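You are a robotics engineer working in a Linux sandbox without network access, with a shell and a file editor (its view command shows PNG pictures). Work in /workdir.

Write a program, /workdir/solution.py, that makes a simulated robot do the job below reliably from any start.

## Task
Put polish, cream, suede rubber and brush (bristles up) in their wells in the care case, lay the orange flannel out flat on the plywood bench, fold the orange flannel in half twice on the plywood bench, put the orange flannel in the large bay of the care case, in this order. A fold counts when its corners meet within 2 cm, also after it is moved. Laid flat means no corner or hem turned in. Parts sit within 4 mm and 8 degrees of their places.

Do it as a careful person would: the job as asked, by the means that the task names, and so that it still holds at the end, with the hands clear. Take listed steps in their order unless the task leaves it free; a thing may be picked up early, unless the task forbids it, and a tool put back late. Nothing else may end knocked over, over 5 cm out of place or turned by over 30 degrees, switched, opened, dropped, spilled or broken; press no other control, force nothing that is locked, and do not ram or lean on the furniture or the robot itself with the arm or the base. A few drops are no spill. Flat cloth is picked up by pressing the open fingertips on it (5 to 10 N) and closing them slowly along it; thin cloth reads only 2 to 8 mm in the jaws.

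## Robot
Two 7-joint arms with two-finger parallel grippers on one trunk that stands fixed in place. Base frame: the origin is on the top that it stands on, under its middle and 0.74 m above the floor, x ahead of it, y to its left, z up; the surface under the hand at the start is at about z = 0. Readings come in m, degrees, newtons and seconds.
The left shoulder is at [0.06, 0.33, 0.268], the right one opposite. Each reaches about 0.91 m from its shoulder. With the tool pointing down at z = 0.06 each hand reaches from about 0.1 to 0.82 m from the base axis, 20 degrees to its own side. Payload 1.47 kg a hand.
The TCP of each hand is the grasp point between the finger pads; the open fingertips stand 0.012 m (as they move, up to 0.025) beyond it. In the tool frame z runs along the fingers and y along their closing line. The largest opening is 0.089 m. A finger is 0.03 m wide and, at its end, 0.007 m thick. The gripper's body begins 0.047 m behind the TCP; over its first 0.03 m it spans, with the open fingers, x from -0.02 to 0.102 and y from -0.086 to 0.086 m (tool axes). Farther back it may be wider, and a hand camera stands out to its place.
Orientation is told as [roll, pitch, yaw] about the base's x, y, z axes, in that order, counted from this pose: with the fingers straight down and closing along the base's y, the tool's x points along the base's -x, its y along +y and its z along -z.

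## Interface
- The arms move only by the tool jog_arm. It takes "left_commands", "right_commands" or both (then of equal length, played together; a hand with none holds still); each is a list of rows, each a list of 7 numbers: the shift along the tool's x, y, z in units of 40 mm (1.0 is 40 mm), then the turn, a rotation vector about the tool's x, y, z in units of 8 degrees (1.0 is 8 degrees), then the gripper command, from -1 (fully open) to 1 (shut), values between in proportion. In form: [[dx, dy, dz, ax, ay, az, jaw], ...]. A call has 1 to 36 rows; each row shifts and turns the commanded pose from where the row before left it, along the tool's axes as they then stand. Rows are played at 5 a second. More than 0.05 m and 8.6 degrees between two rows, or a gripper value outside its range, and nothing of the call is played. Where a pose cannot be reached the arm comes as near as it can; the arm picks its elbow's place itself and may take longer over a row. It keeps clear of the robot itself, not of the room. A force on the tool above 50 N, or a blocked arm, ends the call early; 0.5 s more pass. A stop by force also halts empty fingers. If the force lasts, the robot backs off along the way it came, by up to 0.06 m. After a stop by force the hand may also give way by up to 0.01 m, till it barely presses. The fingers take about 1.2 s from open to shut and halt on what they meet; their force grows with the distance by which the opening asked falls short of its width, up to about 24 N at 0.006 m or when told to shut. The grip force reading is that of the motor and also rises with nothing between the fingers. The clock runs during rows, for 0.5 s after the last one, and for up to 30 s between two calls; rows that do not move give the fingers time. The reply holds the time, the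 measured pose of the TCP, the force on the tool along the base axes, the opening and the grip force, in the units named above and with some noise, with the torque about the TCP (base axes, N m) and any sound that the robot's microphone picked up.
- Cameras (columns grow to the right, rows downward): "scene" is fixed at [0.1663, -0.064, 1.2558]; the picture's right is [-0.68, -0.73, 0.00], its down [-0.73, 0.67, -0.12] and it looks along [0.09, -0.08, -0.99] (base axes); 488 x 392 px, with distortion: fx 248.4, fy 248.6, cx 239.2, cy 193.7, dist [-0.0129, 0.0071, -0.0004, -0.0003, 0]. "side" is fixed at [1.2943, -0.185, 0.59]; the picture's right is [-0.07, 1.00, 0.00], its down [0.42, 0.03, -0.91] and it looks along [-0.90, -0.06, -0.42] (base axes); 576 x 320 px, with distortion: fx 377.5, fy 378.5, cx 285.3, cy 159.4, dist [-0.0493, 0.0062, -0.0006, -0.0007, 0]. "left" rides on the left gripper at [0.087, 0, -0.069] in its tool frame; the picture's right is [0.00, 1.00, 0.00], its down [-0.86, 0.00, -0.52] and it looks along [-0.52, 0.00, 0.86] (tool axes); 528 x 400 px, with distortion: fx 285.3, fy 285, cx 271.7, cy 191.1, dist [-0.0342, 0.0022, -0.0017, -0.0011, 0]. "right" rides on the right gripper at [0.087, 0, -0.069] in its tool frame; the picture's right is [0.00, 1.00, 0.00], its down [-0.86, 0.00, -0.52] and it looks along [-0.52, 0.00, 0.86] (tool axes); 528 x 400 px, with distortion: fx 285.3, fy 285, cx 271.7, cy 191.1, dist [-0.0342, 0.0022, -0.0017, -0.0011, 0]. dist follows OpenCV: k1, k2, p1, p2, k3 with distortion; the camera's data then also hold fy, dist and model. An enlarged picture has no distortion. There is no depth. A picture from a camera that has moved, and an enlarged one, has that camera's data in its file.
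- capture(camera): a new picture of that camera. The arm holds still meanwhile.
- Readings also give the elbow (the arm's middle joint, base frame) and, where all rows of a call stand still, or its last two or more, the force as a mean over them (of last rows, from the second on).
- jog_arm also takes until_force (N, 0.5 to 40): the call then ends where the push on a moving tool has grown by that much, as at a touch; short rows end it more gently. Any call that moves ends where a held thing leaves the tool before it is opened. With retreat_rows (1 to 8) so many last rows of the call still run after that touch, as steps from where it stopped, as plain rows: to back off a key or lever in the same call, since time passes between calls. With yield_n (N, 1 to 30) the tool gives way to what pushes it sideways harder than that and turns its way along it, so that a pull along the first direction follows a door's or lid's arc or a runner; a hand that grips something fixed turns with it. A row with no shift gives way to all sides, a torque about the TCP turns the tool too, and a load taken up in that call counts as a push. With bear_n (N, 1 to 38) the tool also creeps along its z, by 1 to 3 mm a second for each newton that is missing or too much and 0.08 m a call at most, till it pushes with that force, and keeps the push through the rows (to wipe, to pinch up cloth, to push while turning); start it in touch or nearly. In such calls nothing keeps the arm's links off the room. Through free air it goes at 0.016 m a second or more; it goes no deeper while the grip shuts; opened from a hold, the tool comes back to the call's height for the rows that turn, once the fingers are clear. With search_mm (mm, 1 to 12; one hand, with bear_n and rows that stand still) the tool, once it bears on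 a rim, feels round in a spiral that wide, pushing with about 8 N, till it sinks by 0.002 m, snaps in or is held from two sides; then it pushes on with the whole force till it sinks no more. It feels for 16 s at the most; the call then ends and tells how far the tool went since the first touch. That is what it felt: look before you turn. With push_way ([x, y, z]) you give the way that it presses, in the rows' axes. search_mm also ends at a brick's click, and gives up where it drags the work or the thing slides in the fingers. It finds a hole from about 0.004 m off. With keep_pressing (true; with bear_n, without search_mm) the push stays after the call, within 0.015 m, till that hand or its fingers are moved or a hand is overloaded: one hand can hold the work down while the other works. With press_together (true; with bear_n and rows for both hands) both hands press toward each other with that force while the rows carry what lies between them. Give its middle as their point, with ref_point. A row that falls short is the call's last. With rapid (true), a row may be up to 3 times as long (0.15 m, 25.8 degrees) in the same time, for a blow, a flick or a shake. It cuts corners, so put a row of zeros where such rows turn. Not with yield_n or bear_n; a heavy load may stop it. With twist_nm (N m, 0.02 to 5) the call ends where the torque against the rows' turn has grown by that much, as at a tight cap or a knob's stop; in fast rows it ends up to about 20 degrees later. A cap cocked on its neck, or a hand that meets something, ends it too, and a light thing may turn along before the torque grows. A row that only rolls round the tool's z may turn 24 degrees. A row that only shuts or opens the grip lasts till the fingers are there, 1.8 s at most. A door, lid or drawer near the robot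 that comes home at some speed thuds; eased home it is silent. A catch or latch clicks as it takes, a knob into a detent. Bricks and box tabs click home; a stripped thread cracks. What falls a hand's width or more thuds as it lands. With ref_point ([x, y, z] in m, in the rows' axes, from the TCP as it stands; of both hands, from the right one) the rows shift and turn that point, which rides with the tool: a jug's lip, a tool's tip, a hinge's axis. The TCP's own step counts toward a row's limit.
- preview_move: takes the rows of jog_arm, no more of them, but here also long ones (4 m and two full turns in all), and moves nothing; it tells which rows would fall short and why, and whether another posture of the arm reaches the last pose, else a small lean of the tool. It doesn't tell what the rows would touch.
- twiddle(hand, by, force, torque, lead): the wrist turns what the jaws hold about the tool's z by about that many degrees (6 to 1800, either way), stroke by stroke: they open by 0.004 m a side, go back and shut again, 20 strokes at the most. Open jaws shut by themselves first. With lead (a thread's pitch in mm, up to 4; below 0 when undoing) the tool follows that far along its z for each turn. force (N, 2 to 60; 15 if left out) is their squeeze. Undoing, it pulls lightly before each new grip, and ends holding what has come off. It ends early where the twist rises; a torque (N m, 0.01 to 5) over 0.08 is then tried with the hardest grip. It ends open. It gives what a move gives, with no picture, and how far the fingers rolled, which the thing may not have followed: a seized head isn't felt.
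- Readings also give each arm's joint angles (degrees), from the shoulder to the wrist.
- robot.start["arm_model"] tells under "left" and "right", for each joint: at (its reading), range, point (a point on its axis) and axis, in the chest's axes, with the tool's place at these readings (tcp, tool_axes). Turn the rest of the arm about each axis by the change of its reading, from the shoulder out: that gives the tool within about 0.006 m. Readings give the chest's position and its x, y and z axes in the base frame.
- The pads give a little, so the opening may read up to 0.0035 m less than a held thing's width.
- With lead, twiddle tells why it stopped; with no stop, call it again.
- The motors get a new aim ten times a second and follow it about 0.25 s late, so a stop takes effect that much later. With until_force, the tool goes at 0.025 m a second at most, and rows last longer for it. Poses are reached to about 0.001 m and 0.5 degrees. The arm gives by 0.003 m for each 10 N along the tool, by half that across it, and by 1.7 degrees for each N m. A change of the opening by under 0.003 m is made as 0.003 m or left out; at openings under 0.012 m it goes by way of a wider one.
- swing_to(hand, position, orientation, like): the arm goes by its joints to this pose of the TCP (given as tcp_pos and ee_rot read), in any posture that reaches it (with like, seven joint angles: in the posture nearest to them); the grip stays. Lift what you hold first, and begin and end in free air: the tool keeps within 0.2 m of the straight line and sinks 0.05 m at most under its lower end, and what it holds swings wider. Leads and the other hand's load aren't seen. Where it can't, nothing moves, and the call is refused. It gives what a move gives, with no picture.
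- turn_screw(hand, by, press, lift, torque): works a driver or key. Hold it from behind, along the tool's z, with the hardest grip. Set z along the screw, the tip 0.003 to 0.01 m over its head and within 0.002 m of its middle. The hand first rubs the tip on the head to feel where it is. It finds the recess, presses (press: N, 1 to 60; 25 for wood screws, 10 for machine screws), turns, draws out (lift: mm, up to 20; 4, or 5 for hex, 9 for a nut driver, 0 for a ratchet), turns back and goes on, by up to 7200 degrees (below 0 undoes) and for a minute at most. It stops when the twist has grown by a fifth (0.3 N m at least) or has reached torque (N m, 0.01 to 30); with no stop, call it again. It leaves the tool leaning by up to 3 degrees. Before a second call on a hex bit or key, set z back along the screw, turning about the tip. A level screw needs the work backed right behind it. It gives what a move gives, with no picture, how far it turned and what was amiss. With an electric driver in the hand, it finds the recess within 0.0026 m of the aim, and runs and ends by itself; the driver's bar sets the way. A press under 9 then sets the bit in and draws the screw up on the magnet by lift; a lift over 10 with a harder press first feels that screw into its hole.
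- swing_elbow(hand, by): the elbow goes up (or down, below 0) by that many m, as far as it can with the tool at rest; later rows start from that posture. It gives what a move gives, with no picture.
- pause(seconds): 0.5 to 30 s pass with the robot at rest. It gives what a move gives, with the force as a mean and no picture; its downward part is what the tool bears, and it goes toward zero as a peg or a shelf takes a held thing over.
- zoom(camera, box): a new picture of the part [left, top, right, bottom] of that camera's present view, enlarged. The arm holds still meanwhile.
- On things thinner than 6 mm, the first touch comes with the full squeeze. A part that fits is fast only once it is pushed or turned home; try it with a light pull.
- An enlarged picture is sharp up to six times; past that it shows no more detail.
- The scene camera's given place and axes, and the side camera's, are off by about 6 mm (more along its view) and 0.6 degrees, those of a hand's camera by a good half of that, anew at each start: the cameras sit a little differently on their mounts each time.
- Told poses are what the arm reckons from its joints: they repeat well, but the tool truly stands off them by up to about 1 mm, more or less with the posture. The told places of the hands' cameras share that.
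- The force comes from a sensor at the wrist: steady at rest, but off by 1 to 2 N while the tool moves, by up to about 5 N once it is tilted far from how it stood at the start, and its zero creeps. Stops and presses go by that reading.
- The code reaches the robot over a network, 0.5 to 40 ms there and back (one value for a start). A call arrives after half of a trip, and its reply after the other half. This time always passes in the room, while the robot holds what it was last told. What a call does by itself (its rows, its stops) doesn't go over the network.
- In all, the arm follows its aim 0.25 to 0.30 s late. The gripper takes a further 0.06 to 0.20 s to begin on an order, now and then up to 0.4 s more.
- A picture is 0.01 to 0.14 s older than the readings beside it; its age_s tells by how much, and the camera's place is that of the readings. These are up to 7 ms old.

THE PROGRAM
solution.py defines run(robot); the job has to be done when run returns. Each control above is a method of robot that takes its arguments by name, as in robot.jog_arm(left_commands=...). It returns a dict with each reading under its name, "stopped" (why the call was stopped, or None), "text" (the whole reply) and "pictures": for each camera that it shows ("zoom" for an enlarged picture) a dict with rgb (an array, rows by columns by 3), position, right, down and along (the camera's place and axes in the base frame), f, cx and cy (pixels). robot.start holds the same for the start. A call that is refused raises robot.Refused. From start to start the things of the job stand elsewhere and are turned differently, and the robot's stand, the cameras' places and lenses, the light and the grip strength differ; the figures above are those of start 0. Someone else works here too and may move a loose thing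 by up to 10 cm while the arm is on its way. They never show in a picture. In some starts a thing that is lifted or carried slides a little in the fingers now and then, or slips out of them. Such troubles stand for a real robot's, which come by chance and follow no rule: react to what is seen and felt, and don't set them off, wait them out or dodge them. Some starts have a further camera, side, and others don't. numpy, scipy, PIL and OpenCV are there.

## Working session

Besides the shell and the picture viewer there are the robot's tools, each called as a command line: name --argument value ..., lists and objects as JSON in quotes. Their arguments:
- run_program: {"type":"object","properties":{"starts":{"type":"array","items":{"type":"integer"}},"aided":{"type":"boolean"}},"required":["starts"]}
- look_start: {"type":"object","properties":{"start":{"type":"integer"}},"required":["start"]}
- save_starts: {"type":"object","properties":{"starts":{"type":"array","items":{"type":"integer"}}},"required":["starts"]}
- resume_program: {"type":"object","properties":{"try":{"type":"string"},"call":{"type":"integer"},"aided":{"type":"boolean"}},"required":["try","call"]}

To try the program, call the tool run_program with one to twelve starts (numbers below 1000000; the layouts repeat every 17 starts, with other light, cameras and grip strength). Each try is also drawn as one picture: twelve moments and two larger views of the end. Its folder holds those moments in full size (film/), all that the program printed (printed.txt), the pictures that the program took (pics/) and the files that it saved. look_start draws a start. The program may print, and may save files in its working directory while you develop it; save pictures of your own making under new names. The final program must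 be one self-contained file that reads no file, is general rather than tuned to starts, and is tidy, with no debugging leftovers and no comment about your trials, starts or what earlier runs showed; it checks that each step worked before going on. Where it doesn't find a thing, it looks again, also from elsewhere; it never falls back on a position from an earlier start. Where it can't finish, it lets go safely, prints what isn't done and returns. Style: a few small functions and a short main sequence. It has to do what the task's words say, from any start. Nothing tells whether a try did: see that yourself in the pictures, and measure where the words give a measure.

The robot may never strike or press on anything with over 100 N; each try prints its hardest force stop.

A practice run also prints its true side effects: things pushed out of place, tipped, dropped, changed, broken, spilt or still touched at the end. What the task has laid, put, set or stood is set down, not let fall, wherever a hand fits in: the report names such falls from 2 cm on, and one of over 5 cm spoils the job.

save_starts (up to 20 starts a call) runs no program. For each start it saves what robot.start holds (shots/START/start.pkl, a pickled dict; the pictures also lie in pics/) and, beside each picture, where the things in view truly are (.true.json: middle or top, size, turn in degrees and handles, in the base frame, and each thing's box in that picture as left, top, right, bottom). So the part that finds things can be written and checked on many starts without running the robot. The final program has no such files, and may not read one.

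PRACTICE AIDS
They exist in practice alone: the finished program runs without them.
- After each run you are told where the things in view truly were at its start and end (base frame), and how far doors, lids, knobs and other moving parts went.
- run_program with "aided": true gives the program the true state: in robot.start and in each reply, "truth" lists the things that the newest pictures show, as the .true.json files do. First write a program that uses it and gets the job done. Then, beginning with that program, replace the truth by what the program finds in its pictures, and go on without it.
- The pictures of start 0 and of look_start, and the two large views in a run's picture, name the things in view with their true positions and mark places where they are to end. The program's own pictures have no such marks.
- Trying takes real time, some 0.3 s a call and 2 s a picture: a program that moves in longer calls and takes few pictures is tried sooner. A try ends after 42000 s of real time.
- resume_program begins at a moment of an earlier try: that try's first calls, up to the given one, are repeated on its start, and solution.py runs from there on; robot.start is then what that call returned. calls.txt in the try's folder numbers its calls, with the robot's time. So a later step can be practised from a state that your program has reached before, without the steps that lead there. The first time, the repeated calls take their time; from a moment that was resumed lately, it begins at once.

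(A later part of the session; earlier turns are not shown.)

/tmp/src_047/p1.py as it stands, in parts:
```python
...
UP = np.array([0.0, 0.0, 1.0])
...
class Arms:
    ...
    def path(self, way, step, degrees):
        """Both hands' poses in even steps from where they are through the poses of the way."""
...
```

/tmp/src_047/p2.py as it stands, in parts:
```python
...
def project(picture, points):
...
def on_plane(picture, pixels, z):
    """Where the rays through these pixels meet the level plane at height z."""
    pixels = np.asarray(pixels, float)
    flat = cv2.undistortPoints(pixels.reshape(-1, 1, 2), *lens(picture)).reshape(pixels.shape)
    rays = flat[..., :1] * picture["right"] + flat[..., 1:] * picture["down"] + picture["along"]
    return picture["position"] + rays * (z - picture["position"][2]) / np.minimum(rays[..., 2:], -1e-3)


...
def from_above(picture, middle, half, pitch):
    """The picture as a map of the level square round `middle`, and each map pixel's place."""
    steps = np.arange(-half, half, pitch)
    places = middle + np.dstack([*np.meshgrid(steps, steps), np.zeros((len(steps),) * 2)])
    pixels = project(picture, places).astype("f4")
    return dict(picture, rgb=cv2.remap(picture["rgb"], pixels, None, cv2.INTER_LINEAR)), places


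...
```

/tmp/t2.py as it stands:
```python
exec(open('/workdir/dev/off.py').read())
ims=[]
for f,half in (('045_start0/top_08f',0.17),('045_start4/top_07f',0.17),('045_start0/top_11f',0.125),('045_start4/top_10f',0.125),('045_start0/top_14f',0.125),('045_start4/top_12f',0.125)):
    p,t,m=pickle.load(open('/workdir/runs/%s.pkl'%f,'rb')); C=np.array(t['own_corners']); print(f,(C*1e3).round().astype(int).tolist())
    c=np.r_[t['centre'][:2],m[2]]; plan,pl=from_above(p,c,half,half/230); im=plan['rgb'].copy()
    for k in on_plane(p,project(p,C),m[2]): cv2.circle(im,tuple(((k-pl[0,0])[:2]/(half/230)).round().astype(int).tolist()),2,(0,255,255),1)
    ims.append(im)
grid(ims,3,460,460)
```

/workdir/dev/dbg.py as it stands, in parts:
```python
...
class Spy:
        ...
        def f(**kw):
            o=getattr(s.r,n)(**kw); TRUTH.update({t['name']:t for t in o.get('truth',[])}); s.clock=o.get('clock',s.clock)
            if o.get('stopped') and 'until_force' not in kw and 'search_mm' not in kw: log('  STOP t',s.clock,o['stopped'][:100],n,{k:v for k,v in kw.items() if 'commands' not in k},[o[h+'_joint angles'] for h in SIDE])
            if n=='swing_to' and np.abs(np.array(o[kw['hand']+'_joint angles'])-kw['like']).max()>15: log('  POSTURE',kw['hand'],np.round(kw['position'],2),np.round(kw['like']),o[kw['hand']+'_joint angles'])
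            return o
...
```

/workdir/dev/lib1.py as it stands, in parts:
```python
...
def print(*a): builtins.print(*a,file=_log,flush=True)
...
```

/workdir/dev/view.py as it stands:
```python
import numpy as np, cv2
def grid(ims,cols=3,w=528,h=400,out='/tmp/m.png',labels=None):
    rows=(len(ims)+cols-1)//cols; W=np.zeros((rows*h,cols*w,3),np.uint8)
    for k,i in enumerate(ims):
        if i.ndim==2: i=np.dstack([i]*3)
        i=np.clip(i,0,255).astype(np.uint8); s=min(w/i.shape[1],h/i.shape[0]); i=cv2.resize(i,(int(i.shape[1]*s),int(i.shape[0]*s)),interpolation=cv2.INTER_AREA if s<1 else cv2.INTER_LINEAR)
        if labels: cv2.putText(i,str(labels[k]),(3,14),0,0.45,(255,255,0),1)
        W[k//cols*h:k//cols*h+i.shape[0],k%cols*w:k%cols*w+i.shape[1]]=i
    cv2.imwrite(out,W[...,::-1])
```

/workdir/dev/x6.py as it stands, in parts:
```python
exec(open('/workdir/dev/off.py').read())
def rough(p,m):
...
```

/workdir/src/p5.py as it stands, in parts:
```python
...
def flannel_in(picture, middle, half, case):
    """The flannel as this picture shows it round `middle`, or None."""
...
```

```bash
cd /workdir; cat src/p1.py src/p2.py; cat dev/d2.py dev/mk.sh dev/cq.sh dev/g.py dev/off.py dev/ed.py
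```

```text
"""Packs the boot-care case: the four parts into their wells, then the flannel is laid flat,
folded twice and put in the large bay.

A pose is [x, y, z, yaw, lean about x, lean about y, jaw opening] in metres and degrees.
Its yaw is not wrapped, so it also tells how far the wrist is wound.
"""
import itertools
from collections import namedtuple

import cv2
import numpy as np
from scipy import ndimage
from scipy.optimize import least_squares
from scipy.spatial.transform import Rotation

SIDE = {"left": 1, "right": -1}
OPEN = 0.0887
UP = np.array([0.0, 0.0, 1.0])
FINGERS_DOWN = np.diag([-1.0, 1.0, -1.0])


class Unfinished(Exception):
    """A step could not be done."""


class Mishap(Exception):
    """A move or a grip went wrong; the step can be tried again."""


# ---------------------------------------------------------------- geometry

def norm(v):
    return np.linalg.norm(v, axis=-1)


def unit(v):
    return np.asarray(v, float) / np.maximum(norm(v), 1e-12)[..., None]


def heading(degrees):
    a = np.radians(degrees)
    return np.stack([np.cos(a), np.sin(a), 0 * a], -1)


def bearing(v):
    return np.degrees(np.arctan2(v[1], v[0]))


def wrap(angle, period=360):
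    return (angle + period / 2) % period - period / 2


def turn(vector):
    """Rotation matrix of a rotation vector in degrees."""
    return cv2.Rodrigues(np.radians(np.array(vector, float)))[0]


def pose(xyz, yaw, jaw=OPEN, lean=0, toward=0):
    """The fingers point `lean` degrees off the vertical, toward that bearing."""
    return np.array([*xyz, yaw, *(lean * heading(toward - 90))[:2], jaw], float)


def axes(p):
    return turn([p[4], p[5], 0]) @ turn(p[3] * UP) @ FINGERS_DOWN


def pose_of(xyz, tool, jaw):
    hinge = np.cross(-UP, tool[:, 2])
    lean = unit(hinge) * np.degrees(np.arctan2(norm(hinge), -tool[2, 2]))
    return np.array([*xyz, bearing(turn(-lean) @ -tool[:, 0]), *lean[:2], jaw])


def shifted(p, by):
    return np.r_[p[:3] + by, p[3:]]


def drawn_back(p, by):
    return shifted(p, -by * axes(p)[:, 2])


def with_jaw(p, jaw):
    return np.r_[p[:6], jaw]


def tip_length(jaw):
    """How far the fingertips stand beyond the TCP."""
    return np.interp(jaw, [0, .018, .036, .053, .071, OPEN], [.0248, .0256, .0249, .0226, .0189, .0124])


def fingertips(p):
    return p[:3] + axes(p)[:, 2] * tip_length(p[6])


# ---------------------------------------------------------------- room for the arms

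UPPER_ARM, FOREARM = 0.2977, 0.3512
JOINT_LIMITS = np.array([[-120, -38, -175, 10, -150, 12, -168], [120, 110, 175, 176, 150, 170, 168]])  # off the wall
HAND_BALLS = np.array([
    [0, 0, .005, .022], [0, .035, -.04, .035], [0, -.035, -.04, .035], [0, .015, -.09, .045],
    [0, -.015, -.09, .045], [.091, 0, -.083, .024], [.055, 0, -.11, .015], [-.04, 0, -.103, .028],
    [0, 0, -.15, .045], [0, 0, -.2, .045], [0, 0, -.255, .058]])
POST_BALLS = np.array([[x, y, z, radius]
                       for x, y, radius, top in ((.06, .33, .06, .3), (.06, -.33, .06, .3), (0, 0, .055, .7))
                       for z in np.arange(.02, top, .04)])


def posture(hand, p):
    """The joint angles for a pose with the elbow straight up, and the places of wrist, elbow and shoulder."""
    side, tool = SIDE[hand], axes(p)
    shoulder, along = np.array([0.06, 0.33 * side, 0.268]), tool[:, 2]
    heel = p[:3] - 0.247 * along
    forearm = unit((heel - shoulder) * [1, 1, 0]) - 0.5 * UP
    for _ in range(5):
        out = unit(forearm - forearm @ along * along)
        wrist = heel - 0.076 * out
        span, u = norm(wrist - shoulder), unit(wrist - shoulder)
        v = unit(UP - u[2] * u)
        foot = np.clip((UPPER_ARM**2 + span**2 - FOREARM**2) / (2 * span), -UPPER_ARM, UPPER_ARM)
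        upper = foot * u + np.sqrt(UPPER_ARM**2 - foot**2) * v
        line = unit(wrist - shoulder - upper)
        forearm = unit(line + 0.226 * (line @ v * u - line @ u * v))
    outward, across = heading(bearing(u)), heading(bearing(u) + 90)
    guess = p[3] - bearing(heel - shoulder) - 180 * side
    joints = [-side * bearing(u), bearing([upper[2], upper @ outward]) - 10.2, 0,
              22.95 + np.degrees(np.arccos(np.clip(unit(upper) @ line, -1, 1))),
              side * bearing([along @ np.cross(across, forearm), -along @ across]),
              np.degrees(np.arccos(forearm @ along)), side * (guess + wrap(bearing(out @ tool) - guess))]
    return np.array(joints), wrist, shoulder + upper, shoulder


def arm_balls(hand, p):
    """Balls (x, y, z, radius) that cover hand and arm, and the margin to the arm's own limits."""
    joints, wrist, elbow, shoulder = posture(hand, p)
    arm = np.r_[np.linspace(wrist, elbow, 5), np.linspace(elbow, shoulder, 4)[1:]]
    balls = np.r_[np.c_[p[:3] + HAND_BALLS[:, :3] @ axes(p).T, HAND_BALLS[:, 3]], np.c_[arm, [0.06] * 7 + [0.125]]]
    slack = min((joints - JOINT_LIMITS[0]).min(), (JOINT_LIMITS[1] - joints).min())
    return balls, min(0.002 * slack, 0.642 - norm(wrist - shoulder))


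def gap(a, b):
    return (norm(a[:, None, :3] - b[None, :, :3]) - a[:, None, 3] - b[None, :, 3]).min()


def room(poses):
    """Smallest margin (m) of these hands' poses to joint limits, posts, bench and each other."""
    margins, bodies = [], []
    for hand, p in poses.items():
        balls, margin = arm_balls(hand, p)
        bodies.append(balls)
        margins += [margin, gap(balls[:-6], POST_BALLS), (balls[3:, 2] - balls[3:, 3]).min()]
    return min(margins + [gap(a, b) for a, b in itertools.combinations(bodies, 2)])


def way_room(way, parts=3):
    """The same along the straight lines between each hand's poses."""
    paths = {hand: np.concatenate([np.linspace(a, b, parts + 1)[1:] for a, b in zip(poses, poses[1:])])
             for hand, poses in way.items()}
    return min(room(dict(zip(paths, poses))) for poses in zip(*paths.values()))


def wrist_yaws(hand, yaw, period=180):
    """The yaws a whole number of periods from this one that the wrist may have."""
    first = (SIDE[hand] * yaw + 60) % period - 60
    return SIDE[hand] * np.arange(first, 400, period)


# ---------------------------------------------------------------- the arms

PARK = {"left": pose([0.42, 0.48, 0.22], 180), "right": pose([0.27, -0.69, 0.2], -220)}
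TRAVEL_HEIGHT = 0.135


def lifted(p):
    return shifted(p, UP * max(0, TRAVEL_HEIGHT - p[2]))


def row(a, b):
    """The jog_arm row from pose a to pose b."""
    tool = axes(a)
    spin = Rotation.from_matrix(tool.T @ axes(b)).as_rotvec(degrees=True)
    return np.r_[tool.T @ (b[:3] - a[:3]) / 0.04, spin / 8, np.clip(1 - 2 * b[6] / OPEN, -1, 1)].tolist()


def commands(hands, path):
    """The rows of each hand along a path of (step, hand, pose)."""
    return {hand + "_commands": [row(a, b) for a, b in zip(path[:, i], path[1:, i])] for i, hand in enumerate(hands)}


class Arms:
    """Moves the hands through absolute poses and takes their cameras' pictures."""

    def __init__(self, robot):
        self.robot, self.last, self.at, self.holding = robot, robot.start, {}, set()
        self.mount = {hand: np.zeros(6) for hand in SIDE}
        self.cast = {hand: np.zeros(3) for hand in SIDE}
        for hand in SIDE:
            self.at[hand] = self.measured(hand, min(OPEN, self.width(hand)))

    def measured(self, hand, jaw):
        tool = Rotation.from_euler("xyz", self.last[hand + "_ee_rot"], degrees=True).as_matrix()
        p = pose_of(self.last[hand + "_tcp_pos"], tool @ FINGERS_DOWN, jaw)
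        p[3] += 360 * SIDE[hand] * round((self.last[hand + "_joint angles"][6] - posture(hand, p)[0][6]) / 360)
        return p

    def width(self, hand):
        return self.last[hand + "_grip_width"]

    def force(self, hand):
        return np.array(self.last[hand + "_ft_force"])

    def path(self, way, step, degrees):
        """Both hands' poses in even steps from where they are through the poses of the way."""
        path = [np.array([self.at[hand] for hand in way])]
        for goal in np.stack([np.atleast_2d(poses) for poses in way.values()], 1):
            change = goal - path[-1]
            count = np.ceil(max(norm(change[:, :3]).max() / step, norm(change[:, 3:6]).max() / degrees, 1))
            path += list(np.linspace(path[-1], goal, int(count) + 1)[1:])
        return path

    def can_go(self, way):
        """Whether the robot itself finds every pose of the way in reach."""
        try:
            return "every row is in reach" in self.robot.preview_move(**commands(way, np.array(self.path(way, 1, 50))))
        except self.robot.Refused:
            return False

    def move(self, way, step=0.04, rest=0, **options):
        """Goes straight through the poses given for each hand. False if the robot stopped early."""
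        path = self.path(way, step, 7.5)
        path = np.array(path + [path[-1]] * rest)
        for first in range(0, len(path) - 1, 36):
            piece = path[first:first + 37]
            self.last = self.robot.jog_arm(**commands(way, piece), **options)
            stopped = self.last["stopped"]
            if stopped:
                break
        if not (stopped or options) and any(norm(aim[:3] - self.last[hand + "_tcp_pos"]) > 0.003
                                            for hand, aim in zip(way, piece[-1])):
            self.last = self.robot.pause(seconds=1.0)
        for hand, aim in zip(way, piece[-1]):
            self.at[hand] = self.measured(hand, aim[6])
        return not stopped

    def feel(self, hand, force, radius_mm):
        """Bears down on a rim and feels round for the hole."""
        p = self.at[hand]
        self.last = self.robot.jog_arm(**{hand + "_commands": [row(p, p)] * 3}, bear_n=force, search_mm=radius_mm,
                                       push_way=(-axes(p)[2]).tolist())
        self.at[hand] = self.measured(hand, p[6])

    def is_at(self, hand, p):
        return norm((self.at[hand] - p)[:3]) < 0.008 and norm((self.at[hand] - p)[3:6]) < 5

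    def swing(self, hand, p):
        """Takes a hand through free air to a pose, with the elbow up. False if it does not get there."""
        if not self.is_at(hand, p):
            angles = Rotation.from_matrix(axes(p) @ FINGERS_DOWN).as_euler("xyz", degrees=True)
            try:
                self.last = self.robot.swing_to(hand=hand, position=p[:3].tolist(), orientation=angles.tolist(),
                                                like=posture(hand, p)[0].tolist())
            except self.robot.Refused:
                return False
            self.at[hand] = self.measured(hand, self.at[hand][6])
        return self.is_at(hand, p)

    def travel(self, goals):
        """Takes hands up, across and down to these poses; an idle hand parks. False if they can't get there."""
        free = [hand for hand in SIDE if hand not in self.holding]
        low = {hand: lifted(self.at[hand]) for hand in free if self.at[hand][2] < TRAVEL_HEIGHT - 0.01}
        if low and not self.move(low):
            return False
        above = [(hand, PARK[hand]) for hand in free if hand not in goals] + [(h, lifted(p)) for h, p in goals.items()]
        for stops in [above] + [list(PARK.items()) + above] * (len(goals) == 2):
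            if all(self.swing(hand, p) for hand, p in stops):
                rest = {hand: p for hand, p in goals.items() if p[2] < TRAVEL_HEIGHT or p[6] != self.at[hand][6]}
                return not rest or self.can_go(rest) and self.move(rest)
        return False

    def picture(self, hand, at=None, half=0.1):
        """A picture from a hand's camera, enlarged to `half` metres round the point `at` if given."""
        if at is None:
            picture = self.robot.capture(camera=hand)["pictures"][hand]
        else:
            tool, whole = axes(self.at[hand]), self.robot.start["pictures"].get(hand)
            whole = whole or self.picture(hand)
            seen = (at - eye(self.at[hand])) @ tool @ EYE_AXES
            middle = whole["f"] * seen[:2] / seen[2] + [whole["cx"], whole["cy"]]
            size = np.array(whole["rgb"].shape[1::-1])
            reach = size / 2 * min(1, whole["f"] * half / seen[2] / (size[1] / 2))
            middle = np.clip(middle, reach, size - reach)
            box = np.r_[middle - reach, middle + reach].round().astype(int).tolist()
            picture = self.robot.zoom(camera=hand, box=box)["pictures"]["zoom"]
        return dict(remounted(picture, self.mount[hand]), cast=self.cast[hand])


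# ---------------------------------------------------------------- cameras

EYE = np.array([0.087, 0, -0.069])
EYE_AXES = np.array([[0, -0.857, -0.515], [1, 0, 0], [0, -0.515, 0.857]])


def eye(p):
    return p[:3] + axes(p) @ EYE


def remounted(picture, error):
    """The picture with its camera shifted (m) and turned (degrees) along its own axes."""
    frame = np.c_[picture["right"], picture["down"], picture["along"]]
    right, down, along = (frame @ turn(error[3:])).T
    return dict(picture, position=picture["position"] + frame @ error[:3], right=right, down=down, along=along)


def lens(picture):
    matrix = [[picture["f"], 0, picture["cx"]], [0, picture.get("fy", picture["f"]), picture["cy"]], [0, 0, 1]]
    return np.array(matrix, float), np.array(picture.get("dist", np.zeros(5)), float)


def project(picture, points):
    matrix, (k1, k2, p1, p2, k3) = lens(picture)
    offset = points - picture["position"]
    depth = np.maximum(offset @ picture["along"], 1e-3)
    x, y = offset @ picture["right"] / depth, offset @ picture["down"] / depth
    r = np.minimum(x * x + y * y, 2.5)
    bent = [x * k + 2 * p1 * x * y + p2 * (r + 2 * x * x), y * k + p1 * (r + 2 * y * y) + 2 * p2 * x * y]
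    return np.stack(bent, -1) * np.diag(matrix)[:2] + matrix[:2, 2]


def on_plane(picture, pixels, z):
    """Where the rays through these pixels meet the level plane at height z."""
    pixels = np.asarray(pixels, float)
    flat = cv2.undistortPoints(pixels.reshape(-1, 1, 2), *lens(picture)).reshape(pixels.shape)
    rays = flat[..., :1] * picture["right"] + flat[..., 1:] * picture["down"] + picture["along"]
    return picture["position"] + rays * (z - picture["position"][2]) / np.minimum(rays[..., 2:], -1e-3)


def colours(picture, blur=1.2):
    """Per pixel: log(red/green), log(green/blue) and log(green), less the camera's colour cast."""
    logs = np.log(cv2.GaussianBlur(picture["rgb"].astype("f4"), (0, 0), blur) + 4)
    red, green, blue = np.moveaxis(logs, -1, 0)
    return np.stack([red - green, green - blue, green]) - picture["cast"][:, None, None].astype("f4")


def from_above(picture, middle, half, pitch):
    """The picture as a map of the level square round `middle`, and each map pixel's place."""
    steps = np.arange(-half, half, pitch)
    places = middle + np.dstack([*np.meshgrid(steps, steps), np.zeros((len(steps),) * 2)])
    pixels = project(picture, places).astype("f4")
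    return dict(picture, rgb=cv2.remap(picture["rgb"], pixels, None, cv2.INTER_LINEAR)), places


def smoothed(mask, close, clear):
    """The mask without gaps narrower than `close` pixels and specks narrower than `clear`."""
    for operation, size in ((cv2.MORPH_CLOSE, close), (cv2.MORPH_OPEN, clear)):
        disc = cv2.getStructuringElement(cv2.MORPH_ELLIPSE, (int(size) | 1,) * 2)
        mask = cv2.morphologyEx(mask.astype("u1"), operation, disc)
    return mask > 0


def blobs(mask, least=30):
    """The mask's connected pieces, largest first."""
    labels, count = ndimage.label(mask)
    sizes = np.bincount(labels.ravel(), minlength=count + 1)[1:]
    return [labels == i + 1 for i in np.argsort(-sizes)[:8] if sizes[i] >= least]


def border(mask):
    """The outer edge of a mask's largest piece as an index, in order round it."""
    contours, _ = cv2.findContours(mask.astype("u1"), cv2.RETR_EXTERNAL, cv2.CHAIN_APPROX_NONE)
    return tuple(max(contours, key=len)[:, 0, ::-1].T)


def rectangle(points):
    """The rectangle that best fits an outline: (x, y, yaw of the long side) and its two sides."""
    def misfit(box):
        local = (points[:, :2] * 1000 - box[:2]) @ turn(box[2] * UP)[:2, :2]
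        return (np.abs(local) - box[3:] / 2).max(1)

    centre, size, yaw = cv2.minAreaRect(points[:, :2].astype("f4") * 1000)
    x, y, yaw, *size = least_squares(misfit, np.r_[centre, yaw, size], loss="cauchy").x
    return np.array([x / 1000, y / 1000, wrap(yaw + 90 * (size[0] < size[1]), 180)]), np.sort(size)[::-1] / 1000


def view_pose(at, yaw, height, slant):
    """The camera looks at a point from this height, `slant` degrees off the vertical."""
    p = pose([0, 0, 0], yaw, OPEN, 20 - slant, yaw + 180)
    sight = heading(yaw) * np.tan(np.radians(slant)) - UP
    return shifted(p, at - sight * height - axes(p) @ EYE)


def views(arms, at, height, half=None, hands=SIDE, slants=(-28, -15, 15, 28)):
    """Yields pictures of a point from one handy place after another, each well apart from the last."""
    options = [(hand, view_pose(at, yaw, height, slant))
               for hand in hands for yaw in wrist_yaws(hand, 0, 20) for slant in slants]
    others = {**PARK, **{hand: arms.at[hand] for hand in arms.holding}}
    options = [(min(0.04, room({**others, hand: p})), hand, p) for hand, p in options if hand not in arms.holding]
    options = [(margin + 0.2 * min(0, SIDE[hand] * p[1] + 0.08), hand, p) for margin, hand, p in options if margin > 0]
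    while options:
        _, hand, p = max(options, key=lambda o: o[0] - 0.02 * norm((o[2] - arms.at[o[1]])[:3])
                         - 0.00005 * norm((o[2] - arms.at[o[1]])[3:6]))
        if arms.travel({hand: p}):
            yield arms.picture(hand, at if half else None, half)
            options = [o for o in options if norm(eye(o[2]) - eye(p)) > 0.45 * height]
        else:
            options = [o for o in options if o[1] != hand or norm((o[2] - p)[:3]) > 0.05 or abs(o[2][3] - p[3]) > 45]


import traceback
FILM=[]
def tr(): return TRUTH.get('orange flannel')
def corners(): return np.array(tr()['own_corners']) if tr() else np.zeros((4,3))
def keep(im,tag):
    im=im.copy(); cv2.putText(im,tag,(3,im.shape[0]-8),0,0.7*im.shape[0]/330,(255,255,255),2); cv2.imwrite('f%02d.jpg'%len(FILM),im[...,::-1]); FILM.append(tag)
def truth_text():
    if not tr(): return ''
    C=corners(); o=tr()['lies_open']; g=sorted(round(1000*norm(C[i]-C[j])) for i,j in itertools.combinations(range(4),2))
    if 0.4<o<0.6 and g[1]<70:
        P=sorted(itertools.combinations(range(4),2),key=lambda p:norm(C[p[0]]-C[p[1]]))[:2]; P.sort(key=lambda p:-C[p[0]][1])
        return 'open %.2f top-low %s'%(o,[(np.sign(C[j][2]-C[i][2]+1e-6)*(C[j]-C[i])*1000).round().astype(int).tolist() for i,j in P])
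    if g[-1]<70: return 'open %.2f G %d %s'%(o,g[-1],np.c_[((C-C.mean(0))@turn(45*UP))[:,:2]*1000,C[:,2]*1000].round().astype(int).tolist())
    return 'open %.2f g %s z %s'%(o,g[:2],(C[:,2]*1000).round().astype(int).tolist())
LASTF=[None]
_fi=flannel_in
def flannel_in(picture,middle,half,case):
    r=_fi(picture,middle,half,case); LASTF[0]=(picture,middle,r); return r
def show(tag):
    picture,middle,r=LASTF[0]
    if r is None: keep(picture['rgb'],tag+' none'); return
    half=max(0.12,r.size[0]*0.68); plan,pl=from_above(picture,r.middle+0.002*UP,half,half/165); im=plan['rgb'].copy(); px=lambda q:tuple(((q-pl[0,0])[:2]/(half/165)).round().astype(int).tolist())
    if tr():
        for i,k in enumerate(on_plane(picture,project(picture,corners()),0.002)): cv2.circle(im,px(k),3,(0,255,255),1)
    for t in r.tips[:6]: cv2.putText(im,'%.0f'%t.doubt,px(t.at-0.012*heading(t.into)),0,0.5,(255,255,255),1)
    n=len(FILM); keep(im,'%d %s %.2f'%(n,tag,tr()['lies_open'] if tr() else 0)); pickle.dump((picture,tr(),middle),open('top_%02d%s.pkl'%(n,tag),'wb'))
    log('#%d %s t%.0f'%(n,tag,ARMS[0].robot.clock),(r.size*1000).round().astype(int).tolist(),'dent %.0f r%.0f s%.0f'%(r.dent*1000,r.ridge*100,r.share*100),[k for k in range(3) if has_shape(r,k)],truth_text())
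_ff=find_flannel
def find_flannel(*a):
    r=_ff(*a); show('f')
    if len(FILM)>LIMIT: raise Unfinished('practice limit')
    return r
LIMIT=22
_sc=second_grips
def second_grips(*a): r=_sc(*a); show('k'); log('   seconds',[round(t.doubt) for t in r]); return r
def mishap_logged(name):
    f=globals()[name]
    def g(*a):
        log(name,a[3] if len(a)>3 else '')
        try: return f(*a)
        except Mishap as e:
            tb=traceback.extract_tb(e.__traceback__); log('  MISHAP t%.0f'%ARMS[0].robot.clock,'>'.join('%s:%d'%(t.name,t.lineno) for t in tb[1:] if t.name!='g'),[a[0].width(h) for h in SIDE]); raise
    globals()[name]=g
for _n in ('flatten','fold_once','fold_again','put_in_bay'): mishap_logged(_n)
_pi=pinch
NP=[0]
_pr=press
def press(arms,poses,f):
    if f==6 and NP[0]: log('   again',{h[0]:arms.width(h) for h in poses},W0)
    NP[0]+=1; _pr(arms,poses,f)
W0={}
_mv2=Arms.move
def _m2(s,way,*a,**k):
    r=_mv2(s,way,*a,**k)
    if k.get('bear_n')==7: W0.update({h[0]:s.width(h) for h in way})
    return r
Arms.move=_m2
def pinch(arms,poses,*a): NP[0]=0; _pi(arms,poses,*a); log('   pinched',{h[0]:arms.width(h) for h in poses})
_st=stretch
def stretch(arms,s): r=_st(arms,s); log('   span %.3f'%r); return r
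_lo=lay_out
_pn=pin
def pin(a,w):
    _pn(a,w); log('   pin z',[round(1000*float(fingertips(a.at[h])[2])) for h in a.holding],[a.width(h) for h in a.holding])
def lay_out(a,s,h,sure): log('   EDGE' if sure else '   bench'); _lo(a,s,h,sure)
_be=begin
def begin(arms,o):
    r=_be(arms,o)
    if r is None: log('   no plan',{h:len(x) for h,x in o.items()})
    return r
_fs=find_site
def find_site(arms,case):
    r=_fs(arms,case); c=np.array(TRUTH['wooden care case']['centre']) if 'wooden care case' in TRUTH else np.r_[case[:2]-[0,0.1],0]
    log('site',case.round(3),'edge err out/along',((r.edge-c-[0.1005,0.5675,0])@turn(45*UP)*1000)[:2].round(1),'front err %.1f'%(1000*(r.place[0]+FRONT-c[0]-0.155)),'cast',arms.cast,'mount',arms.mount); return r
_gf=grip_faces
def grip_faces(arms,*a): r=_gf(arms,*a); log('   faces',arms.width('left'),arms.force('left')); return r
_run=run
def run(robot):
    _run(robot); log('END t%.0f'%ARMS[0].robot.clock,truth_text())
#!/bin/bash
cd /workdir; cat src/p*.py dev/dbg.py "$@" > solution.py; python -c "import ast;ast.parse(open('solution.py').read())"
#!/bin/bash
# cq.sh RUN [extra grep -v]: compact cloth log
cd /workdir; dev/cl.sh $1 "^   (low|again|seconds|pinched|span)|flatten F|SHORT|POSTURE| k t|^site|no travel|${2:-^zzz}" | sed 's/stopped in row.*left the tool.*/left the tool/; s/:[0-9]*>/>/g; s/ open / /; s/ dent / d/; s/ f t/ t/' | tr '\n' ' ' | sed 's/#/\n#/g; s/==/\n==/g; s/  */ /g'; echo
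import sys,glob,cv2; sys.path.insert(0,'/workdir/dev')
from view import grid
F=[]
for a in sys.argv[3:]:
    run,nums=a.split(':'); F+=['/workdir/runs/%s/f%02d.jpg'%(run,int(n)) for n in nums.split(',')]
w=int(sys.argv[2]); grid([cv2.imread(f)[...,::-1] for f in F],int(sys.argv[1]),w,w)
import os,sys,pickle,glob,json,time
sys.path.insert(0,'/workdir/dev')
from view import grid
for _f in sorted(glob.glob('/workdir/src/p*.py')): exec(open(_f).read())
np.set_printoptions(precision=3, suppress=True, linewidth=200)
def loadpic(f):
    j=json.load(open(f[:-4]+'.json')); p={k:(np.array(v) if isinstance(v,list) else v) for k,v in j.items()}; p['rgb']=cv2.imread(f)[...,::-1].copy(); p['cast']=np.zeros(3); return p
def sub(f,a,b):
    f='/workdir/'+f; s=open(f).read(); assert s.count(a)==1,(f,a,s.count(a)); open(f,'w').write(s.replace(a,b))
def between(f,a,b,new):
    f='/workdir/'+f; s=open(f).read(); i=s.index(a); j=s.index(b,i+1) if b else len(s); open(f,'w').write(s[:i]+new+s[j:])
```

```bash
cd /workdir; ls dev; cat dev/dbg.py dev/cl.sh dev/t2.py; ls runs | wc -l; ls runs/050_start0 | head -50; ls shots | head -30
```

```text
c0.py
c1.py
c2.py
c3.py
c4.py
c5.py
c6.py
c7.py
cl.py
cl.sh
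cq.sh
cs.sh
d2.py
dbg.py
e1.py
e2.py
e3.py
e4.py
e5.py
e6.py
e7.py
ed.py
fv.py
g.py
kin.py
ld.py
lib0.py
lib1.py
mk.sh
model.py
mont.py
off.py
q1.py
r1.py
see.py
sl.sh
t1.py
t2.py
t3.py
tp.py
view.py
x1.py
x2.py
x3.py
x4.py
x5.py
x6.py
import builtins, pickle
np.set_printoptions(precision=4, suppress=True, linewidth=200)
_log=open('log.txt','w')
def log(*a): builtins.print(*a,file=_log,flush=True)
TRUTH={}
class Spy:
    def __init__(s,r):
        s.r=r; s.start=r.start; s.Refused=r.Refused; s.clock=0; TRUTH.update({t['name']:t for t in r.start.get('truth',[])})
    def __getattr__(s,n):
        def f(**kw):
            o=getattr(s.r,n)(**kw); TRUTH.update({t['name']:t for t in o.get('truth',[])}); s.clock=o.get('clock',s.clock)
            if o.get('stopped') and 'until_force' not in kw and 'search_mm' not in kw: log('  STOP t',s.clock,o['stopped'][:100],n,{k:v for k,v in kw.items() if 'commands' not in k},[o[h+'_joint angles'] for h in SIDE])
            if n=='swing_to' and np.abs(np.array(o[kw['hand']+'_joint angles'])-kw['like']).max()>15: log('  POSTURE',kw['hand'],np.round(kw['position'],2),np.round(kw['like']),o[kw['hand']+'_joint angles'])
            return o
        return f
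_move=Arms.move
def _m(s,way,*a,**kw):
    ok=_move(s,way,*a,**kw)
    for h,w in way.items():
        e=s.at[h]-np.atleast_2d(w)[-1]
        if ok and 'bear_n' not in kw and (norm(e[:3])>0.007 or norm(e[3:6])>2.5): log('  SHORT t',s.last['clock'],h,np.atleast_2d(w)[-1],e,s.last[h+'_joint angles'],s.last[h+'_ft_force'],s.last['text'][:200].split('clock')[0])
    return ok
Arms.move=_m
def traced(name,fmt):
    f=globals()[name]
    def g(*a,**k):
        r=f(*a,**k)
        try: log(name,'t=%.0f'%(ARMS[0].last['clock']),fmt(r,*a))
        except Exception as e: log(name,'fmt error',repr(e))
        return r
    globals()[name]=g
ARMS=[]
_init=Arms.__init__
def _i(s,r): _init(s,Spy(r)); ARMS.append(s)
Arms.__init__=_i
TN={'polish':'red polish tin','cream':'blue cream jar','rubber':'grey suede rubber','brush':'shoe brush'}
_on=outline_near
NF=[0]
def outline_near(name,picture,place,within):
    r=_on(name,picture,place,within)
    if r is None: NF[0]+=1; log('  no outline',name,NF[0]); pickle.dump((name,picture,place),open('fail%d.pkl'%NF[0],'wb'))
    return r
_tr=Arms.travel
def _t(s,goals,*a):
    r=_tr(s,goals,*a)
    if not r: log('  no travel t',s.last['clock'],{h:p[:6].round(2).tolist() for h,p in goals.items()})
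    return r
Arms.travel=_t
def terr(n,m):
    t=TRUTH.get(TN[n]); return ((m-t['centre'])*1e3).round(1).tolist()+[t['tilt']] if t else None
_feel=Arms.feel
def _f(s,h,*a): z=s.at[h].copy(); _feel(s,h,*a); log('  feel',((s.at[h]-z)[:3]*1e3).round(1),s.last['text'][:160].split('clock')[0].strip())
Arms.feel=_f
traced('measure_part',lambda r,a,n,p,c:(n,r and (r[0].round(3).tolist(),round(tilt(r[1][:,2])),terr(n,r[0]))))
traced('approach',lambda r,a,n,pl:'%s %s %s of %d'%(r[0],r[1][:6].round(2).tolist(),r[2][3:6].round(0),len(pl)))
traced('still_there',lambda r,p,n,pt:bool(r))
traced('case_still_at',lambda r,p,c:(r,r or pickle.dump((p,c),open('case%.0f.pkl'%ARMS[0].last['clock'],'wb'))))
traced('pick',lambda r,a,h,g,w:(r,a.width(h)))
_bo=back_off
def back_off(arms,hand,jaw): log('  release at',arms.at[hand][:3],arms.force(hand),arms.width(hand)); _bo(arms,hand,jaw)
#!/bin/bash
# cl.sh RUN [grep -v pattern]: the cloth part of the logs
cd /workdir; for d in runs/$1_start*; do echo "== ${d##*_}"; (grep -q '^site' $d/log.txt && sed -n '/^site/,$p' $d/log.txt || tail -5 $d/log.txt) | sed 's/np.float64//g; s/array//g; s/<genexpr>:[0-9]*>//; s/ cast .*//; s/, /,/g' | grep -v -E "${2:-^zzz}" | cut -c1-150; done
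CAL={0:(np.array([0.442,-0.059,0.126]),{'left':np.array([0.0082,-0.008,0]),'right':np.array([0.0381,0.0171,0])},{'left':np.array([0.003,-0.0002,0.0034,0.1904,0.1148,0.2243]),'right':np.array([0.001,-0.0013,0.0007,0.0499,0.0023,-0.0436])})}
def snap(arms,tag,at,half=0.17,cam='side'):
    whole=arms.robot.capture(camera=cam)['pictures'][cam] if cam not in SN else SN[cam]; SN[cam]=whole
    c=project(whole,np.array(at,float)); r=whole['f']*half/((np.array(at)-whole['position'])@whole['along']); H,W=whole['rgb'].shape[:2]
    box=[int(max(0,c[0]-r)),int(max(0,c[1]-r*0.75)),int(min(W,c[0]+r)),int(min(H,c[1]+r*0.75))]
    keep(arms.robot.zoom(camera=cam,box=box)['pictures']['zoom']['rgb'],tag); log(tag,(corners()*1000).round().astype(int).tolist(),[arms.width(h) for h in SIDE])
SN={}
HALF=FLANNEL/2-PINCH/2
LAY=[(-0.1,HALF+0.03),(-0.1,HALF+0.008),(-0.03,HALF-0.025),(0.025,HALF-0.07),(0.07,0.025),(0.1,0.008)]
def fold_once(arms,site,flannel):
    (x,y,yaw),_=rectangle(flannel.outline); yaw=wrap(yaw,90)
    options={hand:[(cost,[raised(p,0.08),p,raised(p,0.05),*hem_way(site.place,0.26,{hand:p[3]-yaw},LAY)[hand]])
                   for cost,p in pinches(hand,[x,y,0]+side*(FLANNEL/2-MARGIN)*heading(yaw+90),yaw)] for hand,side in SIDE.items()}
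    ways=begin(arms,options); log('mid err',(1000*(np.array([x,y,0])-corners().mean(0))).round(1),{h:w[1] for h,w in ways.items()})
    pinch(arms,{hand:way[1] for hand,way in ways.items()},PLEAT)
    yaws={hand:way[-1][3] for hand,way in ways.items()}
    span=norm(fingertips(arms.at['left'])-fingertips(arms.at['right']))-0.001
    go(arms,hem_way(site.place,span,yaws,[(-0.02,HALF+0.02),LAY[0]]),step=0.02,rest=3)
    hung=stretch(arms,span),yaws
    snap(arms,'hung',site.place+[-0.1,0,0.08],0.22)
    go(arms,hem_way(site.place,*hung,LAY[1:3]),step=0.01)
    snap(arms,'touch',site.place+[-0.03,0,0.08],0.22)
    go(arms,hem_way(site.place,*hung,LAY[3:]),step=0.01,rest=2)
    snap(arms,'laid',site.place+[0.05,0,0.03],0.22)
    pin(arms,0); unpin(arms,0)
def run(robot):
    arms=Arms(robot); case,arms.cast,arms.mount=CAL[0]
    site=Site(case,np.array([0.5425,0.4075,0]),np.array([0.437,0.195,0]))
    f=find_flannel(arms,case,site.place); fold_once(arms,site,f); find_flannel(arms,case,site.place+[0.04,0,0]); log((corners()*1000).round())
117
calls.txt
f00.jpg
f01.jpg
f02.jpg
f03.jpg
f04.jpg
f05.jpg
f06.jpg
f07.jpg
f08.jpg
f09.jpg
f10.jpg
f11.jpg
f12.jpg
f13.jpg
f14.jpg
f15.jpg
f16.jpg
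f17.jpg
f18.jpg
f19.jpg
f20.jpg
f21.jpg
f22.jpg
film
film.png
log.txt
pics
printed.txt
solution.py
top_00f.pkl
top_01k.pkl
top_02f.pkl
top_03f.pkl
top_04f.pkl
top_05f.pkl
top_06f.pkl
top_07f.pkl
top_08f.pkl
top_09f.pkl
top_10f.pkl
top_11k.pkl
top_12f.pkl
top_13f.pkl
top_14k.pkl
top_15f.pkl
top_16k.pkl
top_17f.pkl
top_18f.pkl
top_19f.pkl
0
1
10
11
12
13
14
15
16
2
3
4
5
6
7
8
9
```

```bash
cd /workdir; python - <<'E'
import pickle,glob
F=sorted(glob.glob('runs/*/top_*.pkl'))
print(len(F))
import collections
print(collections.Counter(f.split('/')[1].split('_')[0] for f in F))
p,t,m=pickle.load(open('runs/050_start0/top_00f.pkl','rb'))
print(p.keys(), p['rgb'].shape); print(t); print(m)
E
```

```text
1413
Counter({'042': 807, '050': 221, '047': 103, '043': 76, '045': 74, '044': 42, '025': 17, '023': 14, '026': 11, '024': 10, '041': 5, '049': 5, '039': 4, '040': 4, '027': 3, '032': 3, '029': 2, '031': 2, '034': 2, '035': 2, '048': 2, '028': 1, '030': 1, '037': 1, '038': 1})
dict_keys(['position', 'right', 'down', 'along', 'f', 'cx', 'cy', 'age_s', 'rgb', 'cast']) (399, 528, 3)
{'name': 'orange flannel', 'centre': [0.347, 0.227, 0.019], 'corners': [[0.421, 0.311, 0.005], [0.243, 0.208, 0.011], [0.287, 0.136, 0.012], [0.421, 0.149, 0.005]], 'top_z': 0.057, 'own_corners': [[0.432, 0.246, 0.001], [0.34, 0.307, 0.001], [0.243, 0.208, 0.011], [0.421, 0.149, 0.005]], 'lies_open': 0.28}
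[0.34641162 0.2140957  0.002     ]
```

```bash
cd /workdir; cat > /tmp/h.py <<'E'
exec(open('/workdir/dev/off.py').read())
ims=[]
for s in range(17):
    f=None
    for r in ('050','047','045','043','042'):
        g=f'/workdir/runs/{r}_start{s}/top_00f.pkl'
        if os.path.exists(g): f=g; break
    if not f: print('none',s); continue
    p,t,m=pickle.load(open(f,'rb'))
    C=np.array(t['own_corners']); mid=np.r_[C.mean(0)[:2],0.002]
    fl=flannel_in(p,m,0.3,np.array([0.4,-0.1,0]))
    mid=fl.middle+0.002*UP
    half=0.14;n=200
    plan,pl=from_above(p,mid,half,half/n); im=plan['rgb'].copy(); px=lambda q:tuple(((q-pl[0,0])[:2]/(half/n)).round().astype(int).tolist())
    for i,k in enumerate(on_plane(p,project(p,C),0.002)): cv2.circle(im,px(k),3,(0,255,255),1); cv2.putText(im,'%d z%d'%(i,C[i,2]*1000),tuple(np.add(px(k),(4,-4)).tolist()),0,0.45,(0,255,255),1)
    cv2.putText(im,f'{s} {f.split("/")[3][:3]}',(3,15),0,0.5,(255,255,255),1)
    ims.append(im); print(s,(C*1000).round().astype(int).tolist())
grid(ims[:9],3,400,400); os.rename('/tmp/m.png','/tmp/m1.png'); grid(ims[9:],3,400,400)
E
python /tmp/h.py
```

```text
0 [[432, 246, 1], [340, 307, 1], [243, 208, 11], [421, 149, 5]]
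1 [[348, 184, 13], [241, 222, 1], [165, 89, 1], [339, 90, 2]]
2 [[351, 185, 1], [253, 227, 2], [184, 127, 11], [363, 89, 6]]
3 [[406, 188, 1], [308, 244, 2], [210, 181, 2], [386, 85, 2]]
4 [[392, 196, 1], [285, 228, 2], [223, 127, 23], [443, 113, 3]]
5 [[339, 163, 1], [253, 209, 2], [144, 153, 1], [285, 56, 4]]
6 [[365, 192, 1], [273, 252, 2], [180, 205, 10], [352, 89, 3]]
7 [[505, 155, 12], [412, 210, 1], [284, 132, 5], [447, 62, 1]]
8 [[391, 169, 7], [304, 236, 2], [202, 164, 6], [347, 75, 5]]
9 [[413, 255, 1], [307, 289, 2], [235, 183, 3], [436, 149, 4]]
10 [[373, 253, 1], [268, 269, 2], [210, 138, 1], [411, 174, 4]]
none 11
none 12
none 13
none 14
none 15
none 16
```

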